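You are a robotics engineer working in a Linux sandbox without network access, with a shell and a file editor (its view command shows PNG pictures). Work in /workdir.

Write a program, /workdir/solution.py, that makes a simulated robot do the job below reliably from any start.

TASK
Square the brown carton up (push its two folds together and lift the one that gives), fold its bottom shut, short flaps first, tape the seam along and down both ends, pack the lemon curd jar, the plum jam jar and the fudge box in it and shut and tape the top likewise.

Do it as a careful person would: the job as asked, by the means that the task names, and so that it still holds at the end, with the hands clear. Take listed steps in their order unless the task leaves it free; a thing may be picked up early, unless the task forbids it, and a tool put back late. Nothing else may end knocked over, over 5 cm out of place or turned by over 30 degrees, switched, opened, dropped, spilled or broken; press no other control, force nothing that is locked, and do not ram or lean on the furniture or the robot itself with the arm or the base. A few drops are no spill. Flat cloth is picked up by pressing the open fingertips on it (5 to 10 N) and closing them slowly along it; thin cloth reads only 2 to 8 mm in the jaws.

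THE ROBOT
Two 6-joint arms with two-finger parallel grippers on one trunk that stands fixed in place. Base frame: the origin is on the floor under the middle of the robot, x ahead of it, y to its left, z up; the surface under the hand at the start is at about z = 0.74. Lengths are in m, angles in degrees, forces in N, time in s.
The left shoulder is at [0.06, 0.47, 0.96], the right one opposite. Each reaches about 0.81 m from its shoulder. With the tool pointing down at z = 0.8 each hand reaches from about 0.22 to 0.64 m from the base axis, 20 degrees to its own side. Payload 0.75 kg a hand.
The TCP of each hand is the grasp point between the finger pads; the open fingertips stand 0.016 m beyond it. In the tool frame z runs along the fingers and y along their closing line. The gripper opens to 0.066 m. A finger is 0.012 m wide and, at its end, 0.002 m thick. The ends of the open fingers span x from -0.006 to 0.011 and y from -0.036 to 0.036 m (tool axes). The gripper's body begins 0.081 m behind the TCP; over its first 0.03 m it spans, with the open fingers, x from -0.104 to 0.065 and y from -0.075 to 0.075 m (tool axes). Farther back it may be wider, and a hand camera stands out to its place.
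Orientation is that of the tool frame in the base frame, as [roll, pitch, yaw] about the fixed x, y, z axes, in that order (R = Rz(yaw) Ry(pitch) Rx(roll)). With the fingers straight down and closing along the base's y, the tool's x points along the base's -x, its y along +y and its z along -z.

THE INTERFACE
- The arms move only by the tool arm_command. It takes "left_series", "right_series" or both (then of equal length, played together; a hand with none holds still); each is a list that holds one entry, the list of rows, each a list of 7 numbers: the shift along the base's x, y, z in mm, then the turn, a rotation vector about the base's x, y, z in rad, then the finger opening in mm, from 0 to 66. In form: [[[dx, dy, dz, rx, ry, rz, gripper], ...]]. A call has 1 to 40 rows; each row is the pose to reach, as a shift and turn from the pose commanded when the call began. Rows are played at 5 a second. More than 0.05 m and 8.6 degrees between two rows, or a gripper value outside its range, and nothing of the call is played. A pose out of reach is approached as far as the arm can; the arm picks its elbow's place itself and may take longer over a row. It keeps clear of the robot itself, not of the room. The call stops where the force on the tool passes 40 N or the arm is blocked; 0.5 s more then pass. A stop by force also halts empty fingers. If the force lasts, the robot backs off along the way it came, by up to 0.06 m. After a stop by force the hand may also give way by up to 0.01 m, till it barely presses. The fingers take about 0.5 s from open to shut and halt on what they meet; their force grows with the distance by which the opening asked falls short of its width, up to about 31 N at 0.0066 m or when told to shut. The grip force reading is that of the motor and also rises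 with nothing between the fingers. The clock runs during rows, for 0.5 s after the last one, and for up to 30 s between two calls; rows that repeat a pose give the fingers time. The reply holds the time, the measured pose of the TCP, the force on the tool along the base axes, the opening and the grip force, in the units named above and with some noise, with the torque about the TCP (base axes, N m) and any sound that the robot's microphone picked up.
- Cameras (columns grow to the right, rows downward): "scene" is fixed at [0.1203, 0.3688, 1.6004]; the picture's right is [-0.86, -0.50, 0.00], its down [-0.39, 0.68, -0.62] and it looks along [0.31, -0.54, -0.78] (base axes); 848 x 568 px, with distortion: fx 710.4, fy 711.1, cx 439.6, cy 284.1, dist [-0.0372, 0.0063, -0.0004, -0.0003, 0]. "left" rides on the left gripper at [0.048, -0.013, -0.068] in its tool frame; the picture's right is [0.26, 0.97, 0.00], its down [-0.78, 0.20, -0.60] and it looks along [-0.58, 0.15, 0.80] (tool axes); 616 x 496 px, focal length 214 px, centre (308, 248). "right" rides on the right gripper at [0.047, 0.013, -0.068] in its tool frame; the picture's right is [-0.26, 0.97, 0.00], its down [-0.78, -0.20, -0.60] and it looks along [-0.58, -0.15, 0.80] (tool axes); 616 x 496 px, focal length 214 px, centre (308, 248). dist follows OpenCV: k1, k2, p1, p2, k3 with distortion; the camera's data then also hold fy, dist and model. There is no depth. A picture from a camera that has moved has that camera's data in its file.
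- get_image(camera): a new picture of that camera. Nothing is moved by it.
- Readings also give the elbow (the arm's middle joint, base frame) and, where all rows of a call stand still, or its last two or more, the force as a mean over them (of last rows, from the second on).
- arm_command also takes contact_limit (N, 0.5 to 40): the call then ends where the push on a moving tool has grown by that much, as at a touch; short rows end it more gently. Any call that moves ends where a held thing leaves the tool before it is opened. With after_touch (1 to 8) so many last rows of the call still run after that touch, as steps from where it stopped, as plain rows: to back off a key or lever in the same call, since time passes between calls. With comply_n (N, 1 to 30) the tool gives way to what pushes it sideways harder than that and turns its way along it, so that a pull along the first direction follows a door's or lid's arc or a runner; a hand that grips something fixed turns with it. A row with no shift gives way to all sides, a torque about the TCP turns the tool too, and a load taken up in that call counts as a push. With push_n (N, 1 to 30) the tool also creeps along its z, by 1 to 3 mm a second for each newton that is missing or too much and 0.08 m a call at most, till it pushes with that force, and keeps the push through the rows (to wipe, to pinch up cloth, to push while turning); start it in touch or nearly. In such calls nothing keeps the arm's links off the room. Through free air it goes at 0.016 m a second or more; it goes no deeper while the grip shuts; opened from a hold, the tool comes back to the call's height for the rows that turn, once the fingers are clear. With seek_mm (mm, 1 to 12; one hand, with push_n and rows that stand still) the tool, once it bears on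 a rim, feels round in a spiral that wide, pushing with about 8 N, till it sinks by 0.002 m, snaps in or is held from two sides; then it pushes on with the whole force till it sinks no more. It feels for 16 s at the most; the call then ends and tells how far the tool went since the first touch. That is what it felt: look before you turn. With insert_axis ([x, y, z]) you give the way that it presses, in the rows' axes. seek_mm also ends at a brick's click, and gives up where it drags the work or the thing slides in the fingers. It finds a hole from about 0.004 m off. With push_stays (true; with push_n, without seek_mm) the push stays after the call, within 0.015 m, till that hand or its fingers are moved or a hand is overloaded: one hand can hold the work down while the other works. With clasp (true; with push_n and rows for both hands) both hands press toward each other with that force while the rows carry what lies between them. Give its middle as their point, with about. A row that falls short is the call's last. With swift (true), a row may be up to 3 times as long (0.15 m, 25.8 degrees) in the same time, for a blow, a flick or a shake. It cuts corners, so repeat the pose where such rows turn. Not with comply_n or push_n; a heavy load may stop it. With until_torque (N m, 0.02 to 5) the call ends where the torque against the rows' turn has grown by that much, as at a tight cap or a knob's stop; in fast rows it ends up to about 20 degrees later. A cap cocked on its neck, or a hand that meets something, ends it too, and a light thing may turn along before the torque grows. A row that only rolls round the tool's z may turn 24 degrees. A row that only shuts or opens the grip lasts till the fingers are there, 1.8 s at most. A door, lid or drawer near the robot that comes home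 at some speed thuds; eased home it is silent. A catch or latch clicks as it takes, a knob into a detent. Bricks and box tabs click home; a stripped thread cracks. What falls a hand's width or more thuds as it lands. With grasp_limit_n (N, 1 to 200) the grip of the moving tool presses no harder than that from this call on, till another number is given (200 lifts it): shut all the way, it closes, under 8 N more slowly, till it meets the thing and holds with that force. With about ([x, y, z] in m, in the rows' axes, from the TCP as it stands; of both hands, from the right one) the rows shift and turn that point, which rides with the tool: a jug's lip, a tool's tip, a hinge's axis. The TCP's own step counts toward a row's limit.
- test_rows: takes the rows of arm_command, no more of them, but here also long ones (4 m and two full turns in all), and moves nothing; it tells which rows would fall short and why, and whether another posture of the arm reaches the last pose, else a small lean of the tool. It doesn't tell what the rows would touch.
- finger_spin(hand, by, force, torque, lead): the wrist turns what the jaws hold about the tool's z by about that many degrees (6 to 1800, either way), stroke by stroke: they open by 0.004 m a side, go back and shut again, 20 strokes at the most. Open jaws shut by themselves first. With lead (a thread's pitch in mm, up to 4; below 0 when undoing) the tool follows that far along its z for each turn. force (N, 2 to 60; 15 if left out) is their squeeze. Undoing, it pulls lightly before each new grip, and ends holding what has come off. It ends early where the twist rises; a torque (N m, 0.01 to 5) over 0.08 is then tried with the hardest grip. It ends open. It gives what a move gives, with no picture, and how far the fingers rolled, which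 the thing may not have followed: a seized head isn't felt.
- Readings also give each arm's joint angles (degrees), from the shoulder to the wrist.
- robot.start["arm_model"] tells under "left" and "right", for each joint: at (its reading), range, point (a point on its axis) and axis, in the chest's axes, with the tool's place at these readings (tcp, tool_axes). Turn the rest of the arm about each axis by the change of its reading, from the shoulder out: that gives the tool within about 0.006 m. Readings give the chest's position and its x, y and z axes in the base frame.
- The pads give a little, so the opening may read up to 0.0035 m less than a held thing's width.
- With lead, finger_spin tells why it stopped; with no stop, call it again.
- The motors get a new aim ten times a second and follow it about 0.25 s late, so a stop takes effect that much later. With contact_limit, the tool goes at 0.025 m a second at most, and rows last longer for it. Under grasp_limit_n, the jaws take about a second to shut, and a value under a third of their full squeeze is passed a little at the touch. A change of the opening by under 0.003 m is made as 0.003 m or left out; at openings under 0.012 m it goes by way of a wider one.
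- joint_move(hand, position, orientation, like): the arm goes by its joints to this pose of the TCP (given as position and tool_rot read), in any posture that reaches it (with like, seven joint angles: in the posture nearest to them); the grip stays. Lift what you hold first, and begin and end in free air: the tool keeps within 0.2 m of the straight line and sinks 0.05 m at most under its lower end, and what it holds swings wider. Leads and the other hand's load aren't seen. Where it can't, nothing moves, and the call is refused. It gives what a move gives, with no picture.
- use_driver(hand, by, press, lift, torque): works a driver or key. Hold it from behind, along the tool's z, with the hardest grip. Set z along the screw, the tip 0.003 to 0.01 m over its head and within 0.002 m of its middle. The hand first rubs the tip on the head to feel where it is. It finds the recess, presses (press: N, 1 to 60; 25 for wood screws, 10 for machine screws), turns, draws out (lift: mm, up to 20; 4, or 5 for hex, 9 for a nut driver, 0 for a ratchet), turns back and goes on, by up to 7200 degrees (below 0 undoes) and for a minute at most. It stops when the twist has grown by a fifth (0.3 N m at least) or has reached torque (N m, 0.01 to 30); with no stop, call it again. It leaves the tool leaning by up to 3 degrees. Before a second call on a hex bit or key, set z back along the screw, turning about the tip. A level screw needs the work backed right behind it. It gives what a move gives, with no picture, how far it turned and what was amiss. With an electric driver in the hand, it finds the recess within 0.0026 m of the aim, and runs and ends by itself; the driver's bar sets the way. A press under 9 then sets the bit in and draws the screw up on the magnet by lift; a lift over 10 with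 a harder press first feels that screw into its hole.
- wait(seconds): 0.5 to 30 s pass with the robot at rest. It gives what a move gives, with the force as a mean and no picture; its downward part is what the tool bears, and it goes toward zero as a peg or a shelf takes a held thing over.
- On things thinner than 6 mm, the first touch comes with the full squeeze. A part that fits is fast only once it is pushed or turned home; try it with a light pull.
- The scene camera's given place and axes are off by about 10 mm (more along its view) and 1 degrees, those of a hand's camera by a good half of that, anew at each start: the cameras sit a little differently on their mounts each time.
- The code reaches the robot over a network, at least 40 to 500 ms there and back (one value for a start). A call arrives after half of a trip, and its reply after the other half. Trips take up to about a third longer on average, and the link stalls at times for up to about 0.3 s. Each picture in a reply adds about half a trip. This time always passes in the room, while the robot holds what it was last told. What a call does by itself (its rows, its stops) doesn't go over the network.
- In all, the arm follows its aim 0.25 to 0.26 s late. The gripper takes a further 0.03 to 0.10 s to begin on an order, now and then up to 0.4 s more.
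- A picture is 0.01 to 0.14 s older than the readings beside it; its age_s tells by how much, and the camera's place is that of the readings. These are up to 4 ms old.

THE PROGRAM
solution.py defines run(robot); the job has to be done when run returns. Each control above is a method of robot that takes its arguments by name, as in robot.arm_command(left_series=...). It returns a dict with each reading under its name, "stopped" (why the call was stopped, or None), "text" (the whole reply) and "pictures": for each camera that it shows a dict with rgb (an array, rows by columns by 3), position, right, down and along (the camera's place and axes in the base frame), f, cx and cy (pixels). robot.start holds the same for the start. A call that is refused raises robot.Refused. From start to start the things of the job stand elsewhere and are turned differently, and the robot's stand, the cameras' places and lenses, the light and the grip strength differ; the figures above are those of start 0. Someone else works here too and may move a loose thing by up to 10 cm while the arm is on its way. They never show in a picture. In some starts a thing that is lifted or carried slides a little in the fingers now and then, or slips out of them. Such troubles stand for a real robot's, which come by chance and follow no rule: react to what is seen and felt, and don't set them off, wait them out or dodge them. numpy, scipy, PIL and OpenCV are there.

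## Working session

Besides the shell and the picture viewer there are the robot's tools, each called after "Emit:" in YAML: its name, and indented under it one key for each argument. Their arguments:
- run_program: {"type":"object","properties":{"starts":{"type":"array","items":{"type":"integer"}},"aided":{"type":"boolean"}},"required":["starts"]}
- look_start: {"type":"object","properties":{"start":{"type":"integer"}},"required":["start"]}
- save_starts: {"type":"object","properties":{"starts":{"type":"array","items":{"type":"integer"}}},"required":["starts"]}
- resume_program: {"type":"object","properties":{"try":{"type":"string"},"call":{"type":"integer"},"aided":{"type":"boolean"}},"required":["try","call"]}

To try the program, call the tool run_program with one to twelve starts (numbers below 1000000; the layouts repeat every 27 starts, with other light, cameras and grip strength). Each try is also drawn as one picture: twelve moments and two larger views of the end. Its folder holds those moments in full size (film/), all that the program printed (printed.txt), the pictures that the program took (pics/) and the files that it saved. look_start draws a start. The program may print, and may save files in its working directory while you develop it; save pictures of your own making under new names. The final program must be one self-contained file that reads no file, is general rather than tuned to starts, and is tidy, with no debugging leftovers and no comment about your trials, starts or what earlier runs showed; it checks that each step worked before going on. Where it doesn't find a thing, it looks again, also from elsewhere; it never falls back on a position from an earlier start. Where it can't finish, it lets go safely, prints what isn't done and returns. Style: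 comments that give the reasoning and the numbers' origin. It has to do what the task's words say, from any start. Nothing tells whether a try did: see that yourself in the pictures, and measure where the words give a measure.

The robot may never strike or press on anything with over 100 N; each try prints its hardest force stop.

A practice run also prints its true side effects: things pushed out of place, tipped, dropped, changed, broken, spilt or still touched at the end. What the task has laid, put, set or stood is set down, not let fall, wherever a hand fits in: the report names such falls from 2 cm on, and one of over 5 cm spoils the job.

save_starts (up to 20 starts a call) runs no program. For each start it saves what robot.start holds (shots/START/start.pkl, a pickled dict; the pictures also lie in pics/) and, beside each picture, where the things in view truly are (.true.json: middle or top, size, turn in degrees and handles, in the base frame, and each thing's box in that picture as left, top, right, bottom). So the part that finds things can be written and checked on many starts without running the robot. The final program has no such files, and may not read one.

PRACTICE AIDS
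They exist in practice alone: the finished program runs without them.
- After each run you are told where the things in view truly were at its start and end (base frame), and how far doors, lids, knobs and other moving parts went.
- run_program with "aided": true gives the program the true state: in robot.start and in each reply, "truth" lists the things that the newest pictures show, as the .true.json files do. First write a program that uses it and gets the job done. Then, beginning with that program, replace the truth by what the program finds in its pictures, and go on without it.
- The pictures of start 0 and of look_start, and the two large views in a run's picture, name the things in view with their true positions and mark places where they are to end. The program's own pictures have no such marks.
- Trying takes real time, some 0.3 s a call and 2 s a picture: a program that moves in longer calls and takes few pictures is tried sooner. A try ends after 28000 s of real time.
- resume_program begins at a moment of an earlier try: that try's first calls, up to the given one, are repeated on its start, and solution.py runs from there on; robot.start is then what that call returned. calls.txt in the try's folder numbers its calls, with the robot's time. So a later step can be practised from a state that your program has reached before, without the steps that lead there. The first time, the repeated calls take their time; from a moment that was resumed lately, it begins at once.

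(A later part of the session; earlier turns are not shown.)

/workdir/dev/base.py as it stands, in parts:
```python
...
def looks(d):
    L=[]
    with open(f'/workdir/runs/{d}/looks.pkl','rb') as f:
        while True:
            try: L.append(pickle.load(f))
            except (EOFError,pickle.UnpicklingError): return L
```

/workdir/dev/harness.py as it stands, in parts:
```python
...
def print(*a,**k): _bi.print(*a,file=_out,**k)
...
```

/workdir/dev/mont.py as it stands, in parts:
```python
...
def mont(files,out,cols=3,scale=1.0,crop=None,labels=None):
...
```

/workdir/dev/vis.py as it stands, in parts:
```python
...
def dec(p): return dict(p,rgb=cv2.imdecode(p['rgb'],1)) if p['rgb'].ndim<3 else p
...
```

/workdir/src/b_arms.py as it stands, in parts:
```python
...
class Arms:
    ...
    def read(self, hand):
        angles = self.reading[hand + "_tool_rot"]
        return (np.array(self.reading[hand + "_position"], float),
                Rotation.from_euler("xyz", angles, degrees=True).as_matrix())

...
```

```bash
cd /workdir && cat dev/truth_eyes.py dev/trace.py dev/harness.py dev/b.sh dev/tr dev/base.py dev/vis.py dev/c6.py dev/c7.py
```

```text
# ---- practice stand-in: seeing by truth, while collecting pictures
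from scipy.optimize import least_squares
import pickle
np.set_printoptions(precision=3, suppress=True, linewidth=200)
def _T(L,name):
    for t in L:
        if t['name']==name: return t
def true_box(L):
    t=_T(L,'brown carton inside'); W={n:_T(L,'brown carton'+n) for n in ('',' back wall',' left wall',' right wall')}
    P={k:np.array(w['centre']) for k,w in W.items() if w}
    if ' left wall' in P and ' right wall' in P: d=P[' right wall']-P[' left wall']; c=(P[' right wall']+P[' left wall'])/2; yaw=yaw_of(d)
    elif '' in P and ' back wall' in P: c=(P['']+P[' back wall'])/2; yaw=W['']['yaw']
    elif t: c=np.array(t['top']); yaw=t['yaw']
    else: return None
    return c,yaw
def true_flat(L):
    t=_T(L,'brown carton')
    if t: return np.array(t['centre']),t['yaw']
    t=_T(L,'brown carton inside'); return level(np.array(t['top'])+0.042*heading(t['yaw']+90),0.742),t['yaw']
def true_gun(L,guess):
    t=_T(L,'red tape gun')
    if t is None: return None
    c=np.array(t['centre']); hd=np.array(t['handles'][0])
    def res(v):
        G=from_vector(v)@guess
        return np.r_[(c+G@[-0.093,-0.0174,0]-hd)*2000,np.degrees(np.arccos(G[2,2]))-t['tilt'],np.hypot(G[0,0],G[1,0])*wrap(yaw_of(G[:,0])-t['yaw']),v*0.5]
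    return c,from_vector(least_squares(res,np.zeros(3)).x)@guess
def true_state(L):
    o=''
    for t in L:
        n=t['name']
        if n=='brown carton': o+=f"C{t['centre']} y{t['yaw']:.0f} t{t['tilt']} "
        elif 'now' in t and abs(t['now'])>1 and ('flap' in n or 'left wall' in n): o+=''.join(w[0] for w in n.split()[2:])+f"={t['now']:.0f} "
    return o
class TruthEyes:
    def __init__(s,arms):
        s.arms=arms; s.goods={}; s.L=[]; s.old=list(arms.robot.start['truth']); s.f=open('looks.pkl','wb')
        R=about(Y,-47)@np.diag([1,-1,-1.]); s.gun_grip=(R@-GUN_GRIP,R)
    def shoot(s,tag,*cams):
        s.L=[]; pics={}
        for c in cams+('scene',):
            r=s.arms.robot.get_image(camera=c); pics[c]=_pack(r)['pictures'][c]
            s.L=[t for t in s.L if not _T(r['truth'],t['name'])]+r['truth']
        pickle.dump(dict(tag=tag,n=REC.n,pics=pics,truth=s.L,reading={k:v for k,v in s.arms.reading.items() if k not in('pictures','truth')}),s.f); s.f.flush()
        s.old=[t for t in s.old if not _T(s.L,t['name'])]+s.L
        print(f"[{REC.n}] t={s.arms.reading['time']} look {tag}",true_state(s.L) if tag[0] in('flat','box','lifted') else '')
    def survey(s):
        s.arms.swing(left=(np.array([0.35,0.12,1.13]),frame(-Z+0.15*X,Y),66),right=(np.array([0.35,-0.38,1.13]),frame(-Z+0.15*X,Y),66))
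        s.shoot(('survey',),'left','right')
        for n in PACKING:
            t=_T(s.old,n); s.goods[n]=Good(t['centre'],t['yaw'],t['size'])
        t=_T(s.old,'red tape gun'); s.gun=Thing(t['centre'],t['yaw'])
        s.carton=Carton(*true_flat(s.L))
    def good(s,name,hand):
        s.shoot(('good',name),hand); t=_T(s.L,name)
        if not t: print('      (no truth)'); return s.goods[name]
        g=Good(t['centre'],s.goods[name].yaw+Good(t['centre'],t['yaw'],t['size']).turn_from(s.goods[name]),t['size'])
        print('     ',name,t['centre'],t['yaw'],t['tilt']); s.goods[name]=g; return g
    def flat(s,*hands):
        s.shoot(('flat',),*hands); s.carton.move_to(*true_flat(s.L)); return s.carton
    def box(s,state,*hands):
        for h in hands: s.arms.error[h]=(np.zeros(3),np.eye(3))
        s.shoot(('box',state),*hands); c,yaw=true_box(s.L)
        if state=='on end':
            a,b=[_T(s.L,'brown carton'+n) for n in ('',' back wall')]
            if not (a and b): print('   (no truth)'); return s.carton
            c=(np.array(a['centre'])+b['centre'])/2; yaw=yaw_of(np.array(a['centre'])-b['centre'])+90
        s.carton.move_to(c,s.carton.yaw+wrap(yaw-s.carton.yaw,180)); return s.carton
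    def check_lifted(s,state): s.shoot(('lifted',state))
    def check_packed(s,name):
        s.shoot(('packed',name),'right'); c,yaw=true_box(s.L); s.carton.move_to(c,s.carton.yaw+wrap(yaw-s.carton.yaw,180))
        for n in PACKING:
            t=_T(s.L,n)
            if t: print('     ',n,np.round(s.carton.axes.T@(t['centre']-level(c,0.74))*1000),round(wrap(t['yaw']-yaw,180)),t['tilt'])
    def gun_on_table(s):
        s.shoot(('gun',),'right'); t=_T(s.L,'red tape gun')
        if t: s.gun.move_to(t['centre'],t['yaw']); print('     gun',t['centre'],t['yaw'],t['tilt'])
        else: print('      (no truth)')
    def cal(s):
        if not _T(s.L,'red tape gun'): print('      (no truth)'); return s.gun_grip
        p,R=s.arms.pose('right'); c,G=true_gun(s.L,R@s.gun_grip[1]); s.gun_grip=(R.T@(c-p),R.T@G)
        print('     grip',s.gun_grip[0],np.degrees(to_vector(s.gun_grip[1]@np.diag([1,-1,-1.]))))
        return s.gun_grip
    def gun_in_hand(s): s.shoot(('held',),'right'); return s.cal()
    def gun_and_box(s,state):
        s.shoot(('both',state),'left','right'); c,yaw=true_box(s.L); s.carton.move_to(c,s.carton.yaw+wrap(yaw-s.carton.yaw,180)); s.cal()
    def roller(s,state,top,est):
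        s.shoot(('roller',state),'left','right'); b=true_box(s.L); p,R=s.arms.pose('right'); g=true_gun(s.L,R@s.gun_grip[1])
        if not(b and g): print('      (no truth)'); return np.zeros(3)
        A=about(Z,s.carton.yaw+wrap(b[1]-s.carton.yaw,180)); e=A.T@(g[0]+g[1]@ROLLER-level(b[0],top))-est
        print('      roller error',np.round(e*1000)); return e
    def laid_tape(s,state,top,est): return s.roller(state,top,est)*Y
Eyes=TruthEyes
# ---- practice tracing
import inspect
TRACE=set()
_play=Arms.play; _init=Job.__init__
def _ini(s,robot):
    global JOB; JOB=s; _init(s,robot)
Job.__init__=_ini
def _traced(s,rows,**kw):
    st=[f for f in inspect.stack(0) if f.frame.f_locals.get('self').__class__.__name__=='Job']
    names=[f.function for f in st]; k=len(s.sounds)
    try: _play(s,rows,**kw)
    except Trouble as e:
        print(f'[{REC.n}] TROUBLE in',names[:3],st[0].lineno if st else '',e); raise
    finally:
        r=s.reading; L=r.get('truth',[])
        if 'tape' in names and 'tape' in TRACE and L:
            top=[f for f in st if f.function=='tape'][0].frame.f_locals['top']; p,R=s.pose('right')
            g=true_gun(L,R@JOB.eyes.gun_grip[1]); b=true_box(L); lc=st[0].frame.f_locals; o=f"[{REC.n}] {[round(float(lc[k])*m) for k,m in (('along',1e3),('height',1e3),('lean',1),('push',1),('press',1))] if names[0]=='roll' else names[0]} est {np.round(JOB.roller(top)*1000)}"
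            if g and b:
                A=about(Z,JOB.eyes.carton.yaw+wrap(b[1]-JOB.eyes.carton.yaw,180))
                o+=f" true {np.round(A.T@(g[0]+g[1]@ROLLER-level(b[0],top))*1000)} lean {np.degrees(np.arctan2(g[1][:,0]@A[:,0],-g[1][2,0])):.0f} box {np.round(A.T@(b[0]-JOB.eyes.carton.centre)*1000)[:2]}"
            print(o,f"M {JOB.eyes.carton.n@r['right_moment']:.2f} LF {r['left_wrist_force'][2]:.0f} q6 {r['right_joint angles'][5]:.0f}",*s.sounds[k:])
        elif TRACE&set(names):
            o=f"[{REC.n}] {names[0]}:{st[0].lineno} "
            for h in rows: o+=f"{h[0]} {np.round(s.pose(h)[0]*1000).astype(int)} e{np.round((s.read(h)[0]-s.command[h][0])*1000).astype(int)} F{np.round(r[h+'_wrist_force']).astype(int)} w{s.width(h):.0f} "
            print(o,true_state(L),*s.sounds[k:])
        elif s.sounds[k:]: print(f'[{REC.n}] heard',names[:2],*s.sounds[k:])
Arms.play=_traced

# ---------------- practice harness (not part of the final program) ----------------
import pickle as _pk, builtins as _bi, traceback as _tb, os as _os
_out=open('out.txt','w',buffering=1)
def print(*a,**k): _bi.print(*a,file=_out,**k)
def _pack(r):
    r=dict(r)
    if 'pictures' in r: r['pictures']={c:dict(p,rgb=cv2.imencode('.png',p['rgb'],[cv2.IMWRITE_PNG_COMPRESSION,1])[1]) for c,p in r['pictures'].items()}
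    return r
def _unpack(r):
    r=dict(r)
    if 'pictures' in r: r['pictures']={c:dict(p,rgb=cv2.imdecode(p['rgb'],1)) for c,p in r['pictures'].items()}
    return r
def _load(d):
    L=[]
    with open(d+'/rec.pkl','rb') as f:
        while True:
            try: L.append(_pk.load(f))
            except EOFError: return L
def _same(a,b):
    if isinstance(a,dict): return a.keys()==b.keys() and all(_same(a[k],b[k]) for k in a)
    if isinstance(a,(str,bool)) or a is None: return a==b
    return np.shape(a)==np.shape(b) and np.allclose(a,b,atol=0.05)
class _Rec:
    def __init__(s,robot,resume):
        s.r=robot; s.Refused=robot.Refused; s.f=open('rec.pkl','wb'); s.n=0; s.old=[]
        s.start=robot.start
        if resume:
            s.old=_load('/workdir/runs/'+resume[0])[:resume[1]+1]; s.start=_unpack(s.old[0][2])
        _pk.dump(('start',{},_pack(s.start)),s.f)
    def __getattr__(s,name):
        def call(**kw):
            s.n+=1
            if s.n<len(s.old):
                nm,k,r=s.old[s.n]
                if nm!=name: raise RuntimeError(f'replay differs at call {s.n}: {nm} / {name}')
                if not _same(k,kw): print(f'!! replay args differ at call {s.n}')
                _pk.dump((nm,k,r),s.f); s.f.flush()
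                if s.n==len(s.old)-1: print('======== live from here')
                return _unpack(r)
            try: r=getattr(s.r,name)(**kw)
            except s.Refused as e:
                s.n-=1; print('REFUSED',name,e); raise
            _pk.dump((name,kw,_pack(r)),s.f); s.f.flush()
            return r
        return call
_run=run
def run(robot):
    global REC
    REC=_Rec(robot,RESUME)
    try: _run(REC)
    except SystemExit: pass
    except Exception: print(_tb.format_exc()); _bi.print(_tb.format_exc().splitlines()[-1])
#!/bin/bash
# b.sh "trace names" [try call] : practice build
cd /workdir
( cat src/[a-g]_*.py dev/truth_eyes.py dev/trace.py; echo "TRACE=set('$1'.split())"; [ -f dev/extra.py ] && cat dev/extra.py; if [ -n "$2" ]; then echo "RESUME=('$2',$3)"; else echo "RESUME=None"; fi; cat dev/harness.py ) > solution.py
python3 -m py_compile solution.py
slide_flat square_up quarter_turn crease shut_long_flaps tape pack spread_long_flaps draw_nearer turn_to_work_place
import sys,glob,pickle,json
exec(''.join(open(f).read() for f in sorted(glob.glob('/workdir/src/[a-g]_*.py'))))
np.set_printoptions(precision=3, suppress=True, linewidth=200)
def layout(K):
    D={}
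    for c in ('scene','left','right'):
        for t in json.load(open(f'/workdir/shots/{K}/pics/000_{c}.true.json'))['things']: D[t['name']]=t
    return D
def recs(d):
    L=[]
    with open(f'/workdir/runs/{d}/rec.pkl','rb') as f:
        while True:
            try: L.append(pickle.load(f))
            except EOFError: return L
def looks(d):
    L=[]
    with open(f'/workdir/runs/{d}/looks.pkl','rb') as f:
        while True:
            try: L.append(pickle.load(f))
            except (EOFError,pickle.UnpicklingError): return L
exec(open('/workdir/dev/base.py').read())
sys.path.insert(0,'/workdir/dev'); from mont import mont
def dec(p): return dict(p,rgb=cv2.imdecode(p['rgb'],1)) if p['rgb'].ndim<3 else p
def readpose(s,h): return np.array(s[h+'_position']),Rotation.from_euler('xyz',s[h+'_tool_rot'],degrees=True).as_matrix()
def nominal(h): return np.array([0.0475,-0.0127*SIDE[h],-0.068]),Rotation.from_euler('xyz',[-36.65,0,90-14.85*SIDE[h]],degrees=True).as_matrix()
def whiteof(rgb):
    px=rgb.reshape(-1,3).astype(np.float32); return np.median(px[px[:,1]>np.percentile(px[:,1],60)],axis=0)
def draw(view,parts,colour,shown=99,gain=1.3):
    im=np.clip(view.rgb[:,:,::-1]*gain,0,255).astype(np.uint8).copy()
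    mixes,normals=view.outline(parts,shown)
    if len(mixes):
        px=view.pixels(view.local(mixes@np.vstack(parts))); miss,plain=view.edges(colour,px,normals,3)
        for p,m,pl in zip(px,miss,plain):
            cv2.circle(im,tuple(np.round(p*16).astype(int)),18,(0,255,0) if abs(m)<2.5 else (0,0,255) if pl else (255,128,0),-1,cv2.LINE_AA,4)
    return im
def fingers(v=None):
    return [np.array([(x,s*(0.033+y),0.016) for x in (-0.0024,0.0075) for y in (0,0.0017)]+[(x,s*(0.033+y),-0.012) for x in (-0.0122,0.0128) for y in (0.0027,0.015)]) for s in (-1,1)]
_cal={}
def calib(run):
    if run in _cal: return _cal[run]
    with open(f'/workdir/runs/{run}/rec.pkl','rb') as f: st=pickle.load(f)[2]
    l=looks(run)[0]; out={}
    for h in SIDE:
        a,b=dec(st['pictures'][h]),dec(l['pics'][h]); W=whiteof(b['rgb']); t,M=nominal(h)
        v=View(h,dict(b,rgb=np.maximum(a['rgb'],b['rgb'])),(np.zeros(3),np.eye(3)),(t,M),W); v.fields['dark']=np.clip((0.62-v.light)/0.25,0,1)
        fit(fingers,[0],[1],[v],'dark',lambda v:np.diag([0.007]*3+[0.012]*3),40); out[h]=(v.camera(),W)
    _cal[run]=out; return out
def viewof(run,l,h):
    m,W=calib(run)[h]; return View(h,dec(l['pics'][h]),readpose(l['reading'],h),m,W)
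def _T(L,name):
    for t in L:
        if t['name']==name: return t
def truebox(l,state):
    L=l['truth']; W={n:_T(L,'brown carton'+n) for n in ('',' back wall',' left wall',' right wall')}
    P={k:np.array(w['centre']) for k,w in W.items() if w}
    if '' in P and ' back wall' in P: c=(P['']+P[' back wall'])/2
    elif ' left wall' in P and ' right wall' in P: c=(P[' right wall']+P[' left wall'])/2
    else: return None
    if state=='on end':
        if not('' in P and ' back wall' in P): return None
        yaw=yaw_of(P['']-P[' back wall'])+90
    elif ' left wall' in P and ' right wall' in P: yaw=yaw_of(P[' right wall']-P[' left wall'])
    elif '' in P: yaw=W['']['yaw']
    else: return None
    ref=-22 if state not in('flat','lying','bottom up','creased') else -70
    return c,ref+wrap(yaw-ref,180)
def bestfit(sh,g,sp,views,colour,sl,reaches=(14,30,60),shown=99):
    st0=[v.pose for v in views]; best=None
    for r in reaches:
        for v,p in zip(views,st0): v.pose=p
        vals,t,x=fit(sh,g,sp,views,colour,sl,r,shown)
        sc=(t[:,0].sum()-2*(t[:,1]-t[:,0]).sum())/max(1,t[:,1].sum())-(0.004*x[0]@x[0] if x else 0)
        if best is None or sc>best[0]: best=sc,vals,t,x,[v.pose for v in views]
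    for v,p in zip(views,best[4]): v.pose=p
    return best[1:4]
exec(open('/workdir/dev/vis.py').read())
OUT=[]; ims=[];lab=[]
for run in sys.argv[1:]:
 for i,l in enumerate(looks(run)):
    tag=l['tag']; state={'flat':'flat','survey':'flat','packed':'spread'}.get(tag[0]) or (tag[1] if tag[0] in('box','roller') else None)
    if not state: continue
    tb=truebox(l,state)
    if not tb: continue
    for h in SIDE:
        if h not in l['pics'] or (tag[0]=='roller' and h=='right'): continue
        v=viewof(run,l,h); sh=carton_shape(state); S=STATES[state]
        vals,t,(st,H,ends,sl)=bestfit(sh,[*tb[0][:2],tb[1],S[1],*S[2]],[0.0005,0.0005,0.3,1 if state=='flat' else 3]+[1 if state in('flat','lying') or f==90 else 6 if f else 3 for f in S[2]],[v],'card',lambda v:np.diag([0.012]*3+[0.05]*3))
        C=sl[0]@np.linalg.inv(H)[ends[0]:,ends[0]:]@sl[0].T; e=np.r_[v.pose[0]-v.read[0],to_vector(v.pose[1]@v.read[1].T)]
        OUT.append(dict(run=run,i=i,h=h,tag=tag,t=t[0],e=e,C=C,read=v.read,reading=l['reading']))
        if t[0][0]<0.85*t[0][1] or tag[0]=='roller' and len(ims)<6:
            print(run,i,h[0],tag[-1].ljust(9),t[0],'d',np.round(1000*e[:3]).astype(int),'r',np.round(np.degrees(e[3:]),1))
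            ims.append(draw(v,sh(vals),'card')[:400]); lab.append(f'{run} {i} {h} {state}')
pickle.dump(OUT,open('v/errs.pkl','wb'))
mont(ims[:20],'v/a.png',4,0.64,labels=lab[:20])
exec(open('/workdir/dev/vis.py').read())
O=[o for o in pickle.load(open('v/errs.pkl','rb')) if o['t'][0]>0.75*o['t'][1] and o['t'][0]>100 and not (o['run']=='069_start0' and o['i']>17)]
J6=(0,1,3,4,5,6)
def jac(h,p,R):
    q=inverse(h,p,R); return np.array([np.r_[(f:=forward(h,q+0.01*np.eye(7)[j]))[0]-p,to_vector(f[1]@R.T)]/0.01 for j in J6]).T
from collections import defaultdict
G=defaultdict(list)
for o in O: G[o['run'],o['h']].append(o)
for (run,h),L in G.items():
    if len(L)<4:
        for o in L: print(run,h,o['tag'],np.round(o['e'][:3]*1000),np.round(np.degrees(o['e'][3:]),1))
        continue
    A=[];b=[]
    for o in L:
        Wt=np.linalg.inv(np.linalg.cholesky(o['C']+np.diag([0.001]*3+[0.004]*3)**2)); o['J']=jac(h,*o['read']); A.append(Wt@o['J']); b.append(Wt@o['e'])
    A=np.vstack(A); b=np.concatenate(b); x=np.linalg.solve(A.T@A+np.eye(6)/9,A.T@b)
    R=np.array([o['e']-o['J']@x for o in L]); E=np.array([o['e'] for o in L])
    print(run,h,len(L),'dq',np.round(x,2),'chi raw %.2f fit %.2f'%(np.mean(b**2),np.mean((b-A@x)**2)),'rms raw',np.round(np.sqrt((E**2).mean(0))*([1000]*3+[57]*3),1),'res',np.round(np.sqrt((R**2).mean(0))*([1000]*3+[57]*3),1))
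    if run=='070_start11':
        for o,r in zip(L,R): print('    ',o['i'],o['tag'][-1].ljust(10),np.round(o['e']*([1000]*3+[57]*3),1),np.round(r*([1000]*3+[57]*3),1),np.round(np.linalg.lstsq(o['J']*np.array([1,1,1,.2,.2,.2])[:,None],o['e']*[1,1,1,.2,.2,.2],rcond=0.03)[0],1))
```

```bash
cd /workdir && cat dev/lk.py dev/mont.py && python3 -c "
exec(open('dev/base.py').read())
for i,l in enumerate(looks('070_start4')): print(i,l['tag'],[c for c in l['pics'] if c!='scene'],end='; ')
print()
l=looks('070_start4')[0]
for t in l['truth']:
    if 'flap' not in t['name']: print({k:v for k,v in t.items() if k!='box'})
"
```

```text
# lk.py RUN out cols scale n1[:cam] ... : montage of looks by call number
exec(open('/workdir/dev/base.py').read())
sys.path.insert(0,'/workdir/dev'); from mont import mont
L=recs(sys.argv[1]); ims=[];lab=[]
for a in sys.argv[5:]:
    for i in (range(int(a.split('-')[0]),int(a.split('-')[1])+1) if '-' in a else [int(a)]):
        n,k,r=L[i]
        for c,p in r.get('pictures',{}).items():
            ims.append(cv2.imdecode(p['rgb'],1)[:,:,::-1].copy()); lab.append(f'{i} {c}')
mont(ims,sys.argv[2],int(sys.argv[3]),float(sys.argv[4]),labels=lab)
import sys,cv2,numpy as np
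def mont(files,out,cols=3,scale=1.0,crop=None,labels=None):
    ims=[]
    for i,f in enumerate(files):
        im=cv2.imread(f) if isinstance(f,str) else f
        if crop: im=im[crop[1]:crop[3],crop[0]:crop[2]]
        im=cv2.resize(im,None,fx=scale,fy=scale,interpolation=cv2.INTER_AREA if scale<1 else cv2.INTER_CUBIC)
        t=labels[i] if labels else (f[-24:] if isinstance(f,str) else str(i))
        cv2.putText(im,t,(4,16),0,0.5,(0,255,255),1)
        ims.append(im)
    h=max(i.shape[0] for i in ims);w=max(i.shape[1] for i in ims)
    rows=(len(ims)+cols-1)//cols
    o=np.zeros((rows*h,cols*w,3),np.uint8)
    for i,im in enumerate(ims):
        o[i//cols*h:i//cols*h+im.shape[0],i%cols*w:i%cols*w+im.shape[1]]=im
    cv2.imwrite(out,o)
if __name__=='__main__':
    out=sys.argv[1];cols=int(sys.argv[2]);sc=float(sys.argv[3])
    mont(sys.argv[4:],out,cols,sc)
0 ('survey',) ['left', 'right']; 1 ('good', 'plum jam jar') ['right']; 2 ('good', 'plum jam jar') ['right']; 3 ('good', 'plum jam jar') ['right']; 4 ('good', 'lemon curd jar') ['right']; 5 ('good', 'lemon curd jar') ['right']; 6 ('good', 'lemon curd jar') ['right']; 7 ('good', 'fudge box') ['left']; 8 ('good', 'fudge box') ['left']; 9 ('good', 'fudge box') ['left']; 10 ('good', 'fudge box') ['right']; 11 ('good', 'fudge box') ['right']; 12 ('good', 'fudge box') ['right']; 13 ('flat',) ['right']; 14 ('flat',) ['right']; 15 ('flat',) ['left', 'right']; 16 ('box', 'lying') ['left', 'right']; 17 ('box', 'lying') ['left', 'right']; 18 ('lifted', 'lying') []; 19 ('lifted', 'lying') []; 20 ('box', 'bottom up') ['left', 'right']; 21 ('box', 'creased') ['left', 'right']; 22 ('box', 'creased') ['right']; 23 ('box', 'creased') ['left', 'right']; 24 ('gun',) ['right']; 25 ('gun',) ['right']; 26 ('held',) ['right']; 27 ('roller',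 'taped') ['left', 'right']; 28 ('roller', 'taped') ['left', 'right']; 29 ('roller', 'taped') ['left', 'right']; 30 ('roller', 'taped') ['left', 'right']; 31 ('roller', 'taped') ['left', 'right']; 32 ('gun',) ['right']; 33 ('box', 'taped') ['left', 'right']; 34 ('lifted', 'taped') []; 35 ('lifted', 'taped') []; 36 ('box', 'on end') ['left', 'right']; 37 ('lifted', 'on end') []; 38 ('lifted', 'on end') []; 39 ('box', 'upright') ['left', 'right']; 40 ('box', 'spread') ['left', 'right']; 41 ('good', 'fudge box') ['right']; 42 ('good', 'fudge box') ['right']; 43 ('box', 'spread') ['right']; 44 ('packed', 'fudge box') ['right']; 45 ('good', 'lemon curd jar') ['right']; 46 ('good', 'lemon curd jar') ['right']; 47 ('box', 'spread') ['right']; 48 ('packed', 'lemon curd jar') ['right']; 49 ('good', 'plum jam jar') ['right']; 50 ('good', 'plum jam jar') ['right']; 51 ('box', 'spread') ['right']; 52 ('packed', 'plum jam jar') ['right']; 53 ('box', 'spread') ['left', 'right']; 54 ('box', 'half shut') ['right']; 55 ('gun',) ['right']; 56 ('gun',) ['right']; 57 ('held',) ['right']; 58 ('roller', 'shut') ['left', 'right']; 59 ('roller', 'shut') ['left', 'right']; 60 ('roller', 'shut') ['left', 'right']; 61 ('roller', 'shut') ['left', 'right']; 62 ('roller', 'shut') ['left', 'right']; 63 ('gun',) ['right']; 
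{'name': 'lemon curd jar', 'centre': [0.315, 0.182, 0.772], 'size': [0.053, 0.053, 0.064], 'yaw': -136.0, 'tilt': 0, 'foot_top_z': [0.74, 0.804]}
{'name': 'brown carton inside', 'top': [0.312, -0.161, 0.818], 'size': [0.198, 0.138], 'yaw': -44.0}
{'name': 'plum jam jar', 'centre': [0.387, 0.087, 0.772], 'size': [0.053, 0.053, 0.064], 'yaw': 77.0, 'tilt': 0, 'foot_top_z': [0.74, 0.804]}
{'name': 'fudge box', 'centre': [0.463, 0.229, 0.757], 'size': [0.09, 0.05, 0.035], 'yaw': 36.0, 'tilt': 0, 'foot_top_z': [0.74, 0.775]}
{'name': 'red tape gun', 'centre': [0.422, -0.47, 0.769], 'size': [0.307, 0.125, 0.058], 'yaw': 20.0, 'tilt': 0, 'foot_top_z': [0.74, 0.798], 'handles': [[0.34, -0.518, 0.769]]}
{'name': 'brown carton back wall', 'centre': [0.449, -0.235, 0.751], 'moves': 'turns', 'axis': [-0.69, -0.72, 0.0], 'pivot': [0.525, -0.308, 0.749], 'now': 178.0, 'shut_open': [90.0, 0.0]}
{'name': 'brown carton left wall', 'centre': [0.319, -0.11, 0.748], 'moves': 'turns', 'axis': [-0.69, -0.72, 0.0], 'pivot': [0.373, -0.162, 0.749], 'now': 2.0, 'shut_open': [90.0, 0.0]}
```

```bash
cd /workdir && cat > dev/lm.py <<'EOF'
# lm.py RUN out cols scale i:h ... : montage of looks by look number
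exec(open('/workdir/dev/vis.py').read())
L=looks(sys.argv[1]); ims=[]; lab=[]
for a in sys.argv[5:]:
    i,h=a.split(':'); h={'l':'left','r':'right','s':'scene'}[h]; l=L[int(i)]
    ims.append(dec(l['pics'][h])['rgb'][:,:,::-1].copy()); lab.append(f"{i} {h} {l['tag']}")
mont(ims,sys.argv[2],int(sys.argv[3]),float(sys.argv[4]),labels=lab)
EOF
python3 dev/lm.py 070_start4 v/a.png 3 0.86 0:l 0:r 1:r 2:r 3:r 7:l 8:l 24:r 25:r
```

```text
(no output)
```

View /workdir/v/a.png

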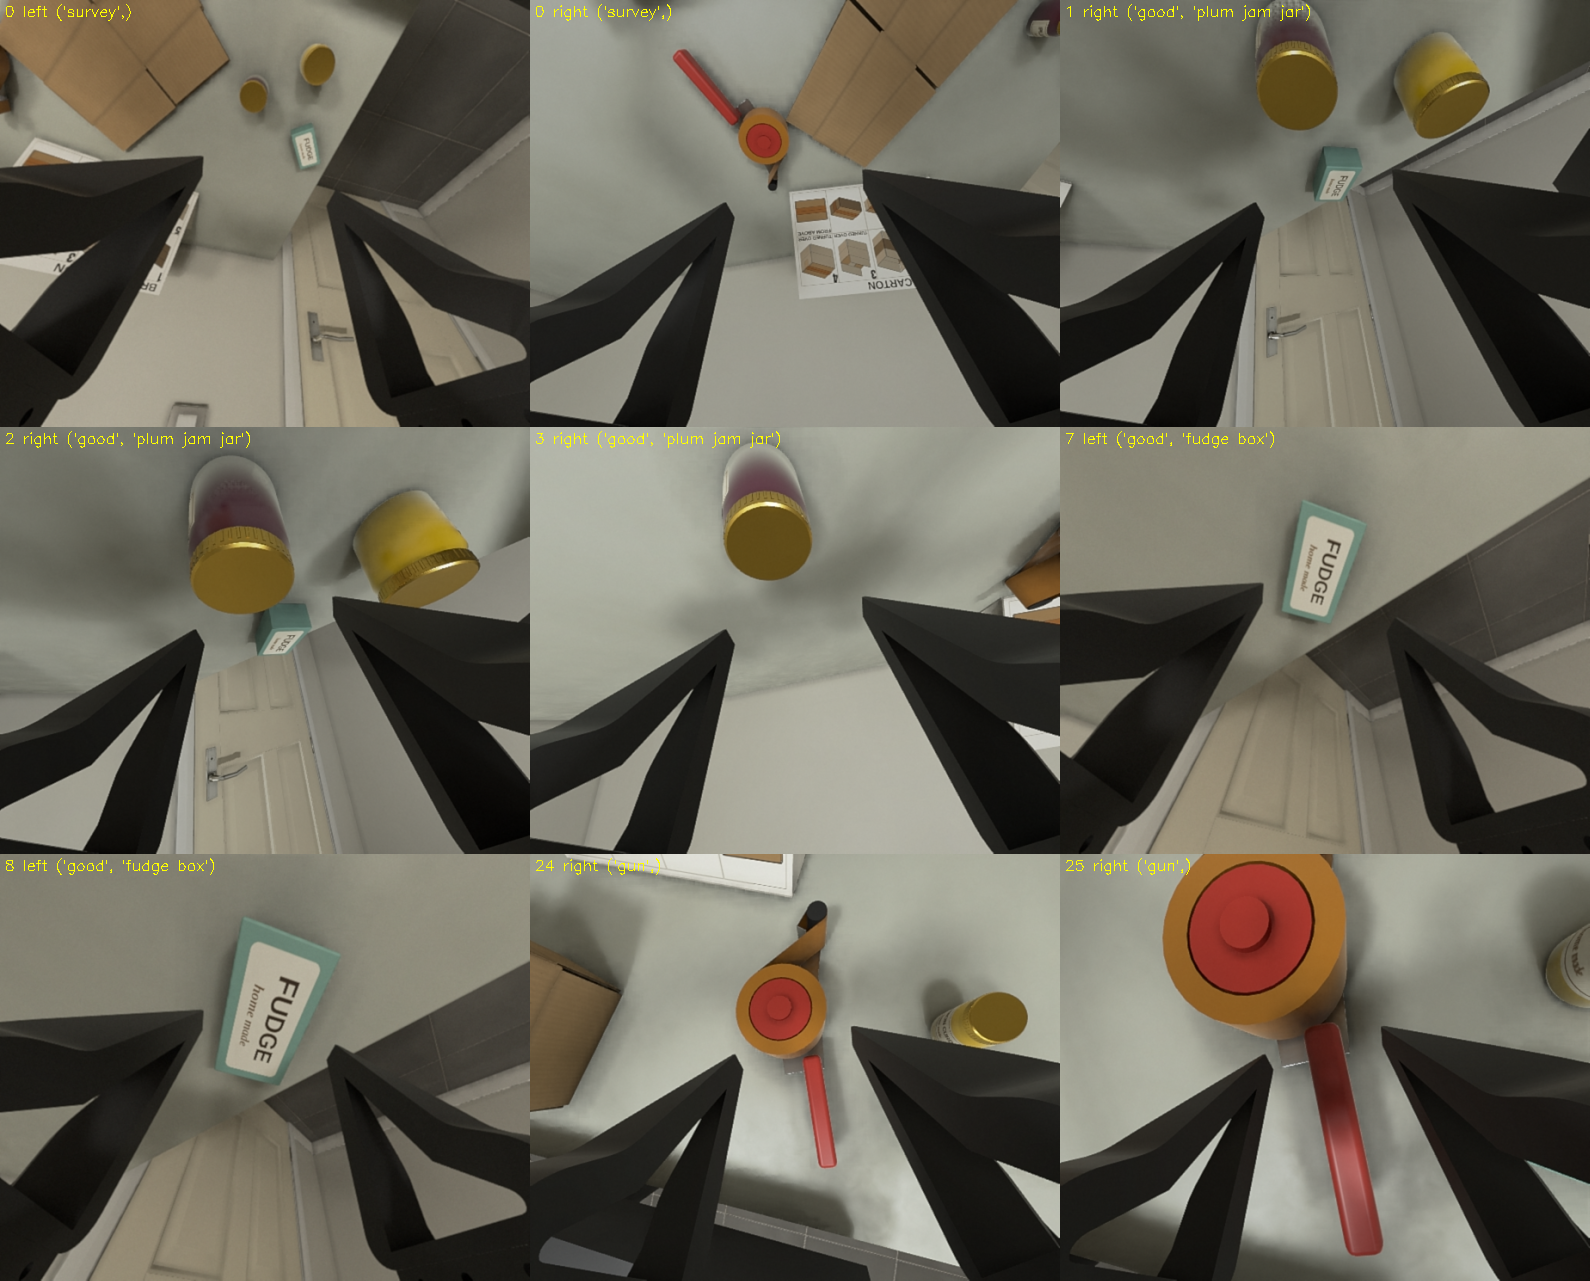

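```bash
cd /workdir && python3 dev/lm.py 070_start4 v/a.png 3 0.86 26:r 27:l 28:l 29:l 30:l 31:l 28:r 33:l 33:r
```

```text
(no output)
```

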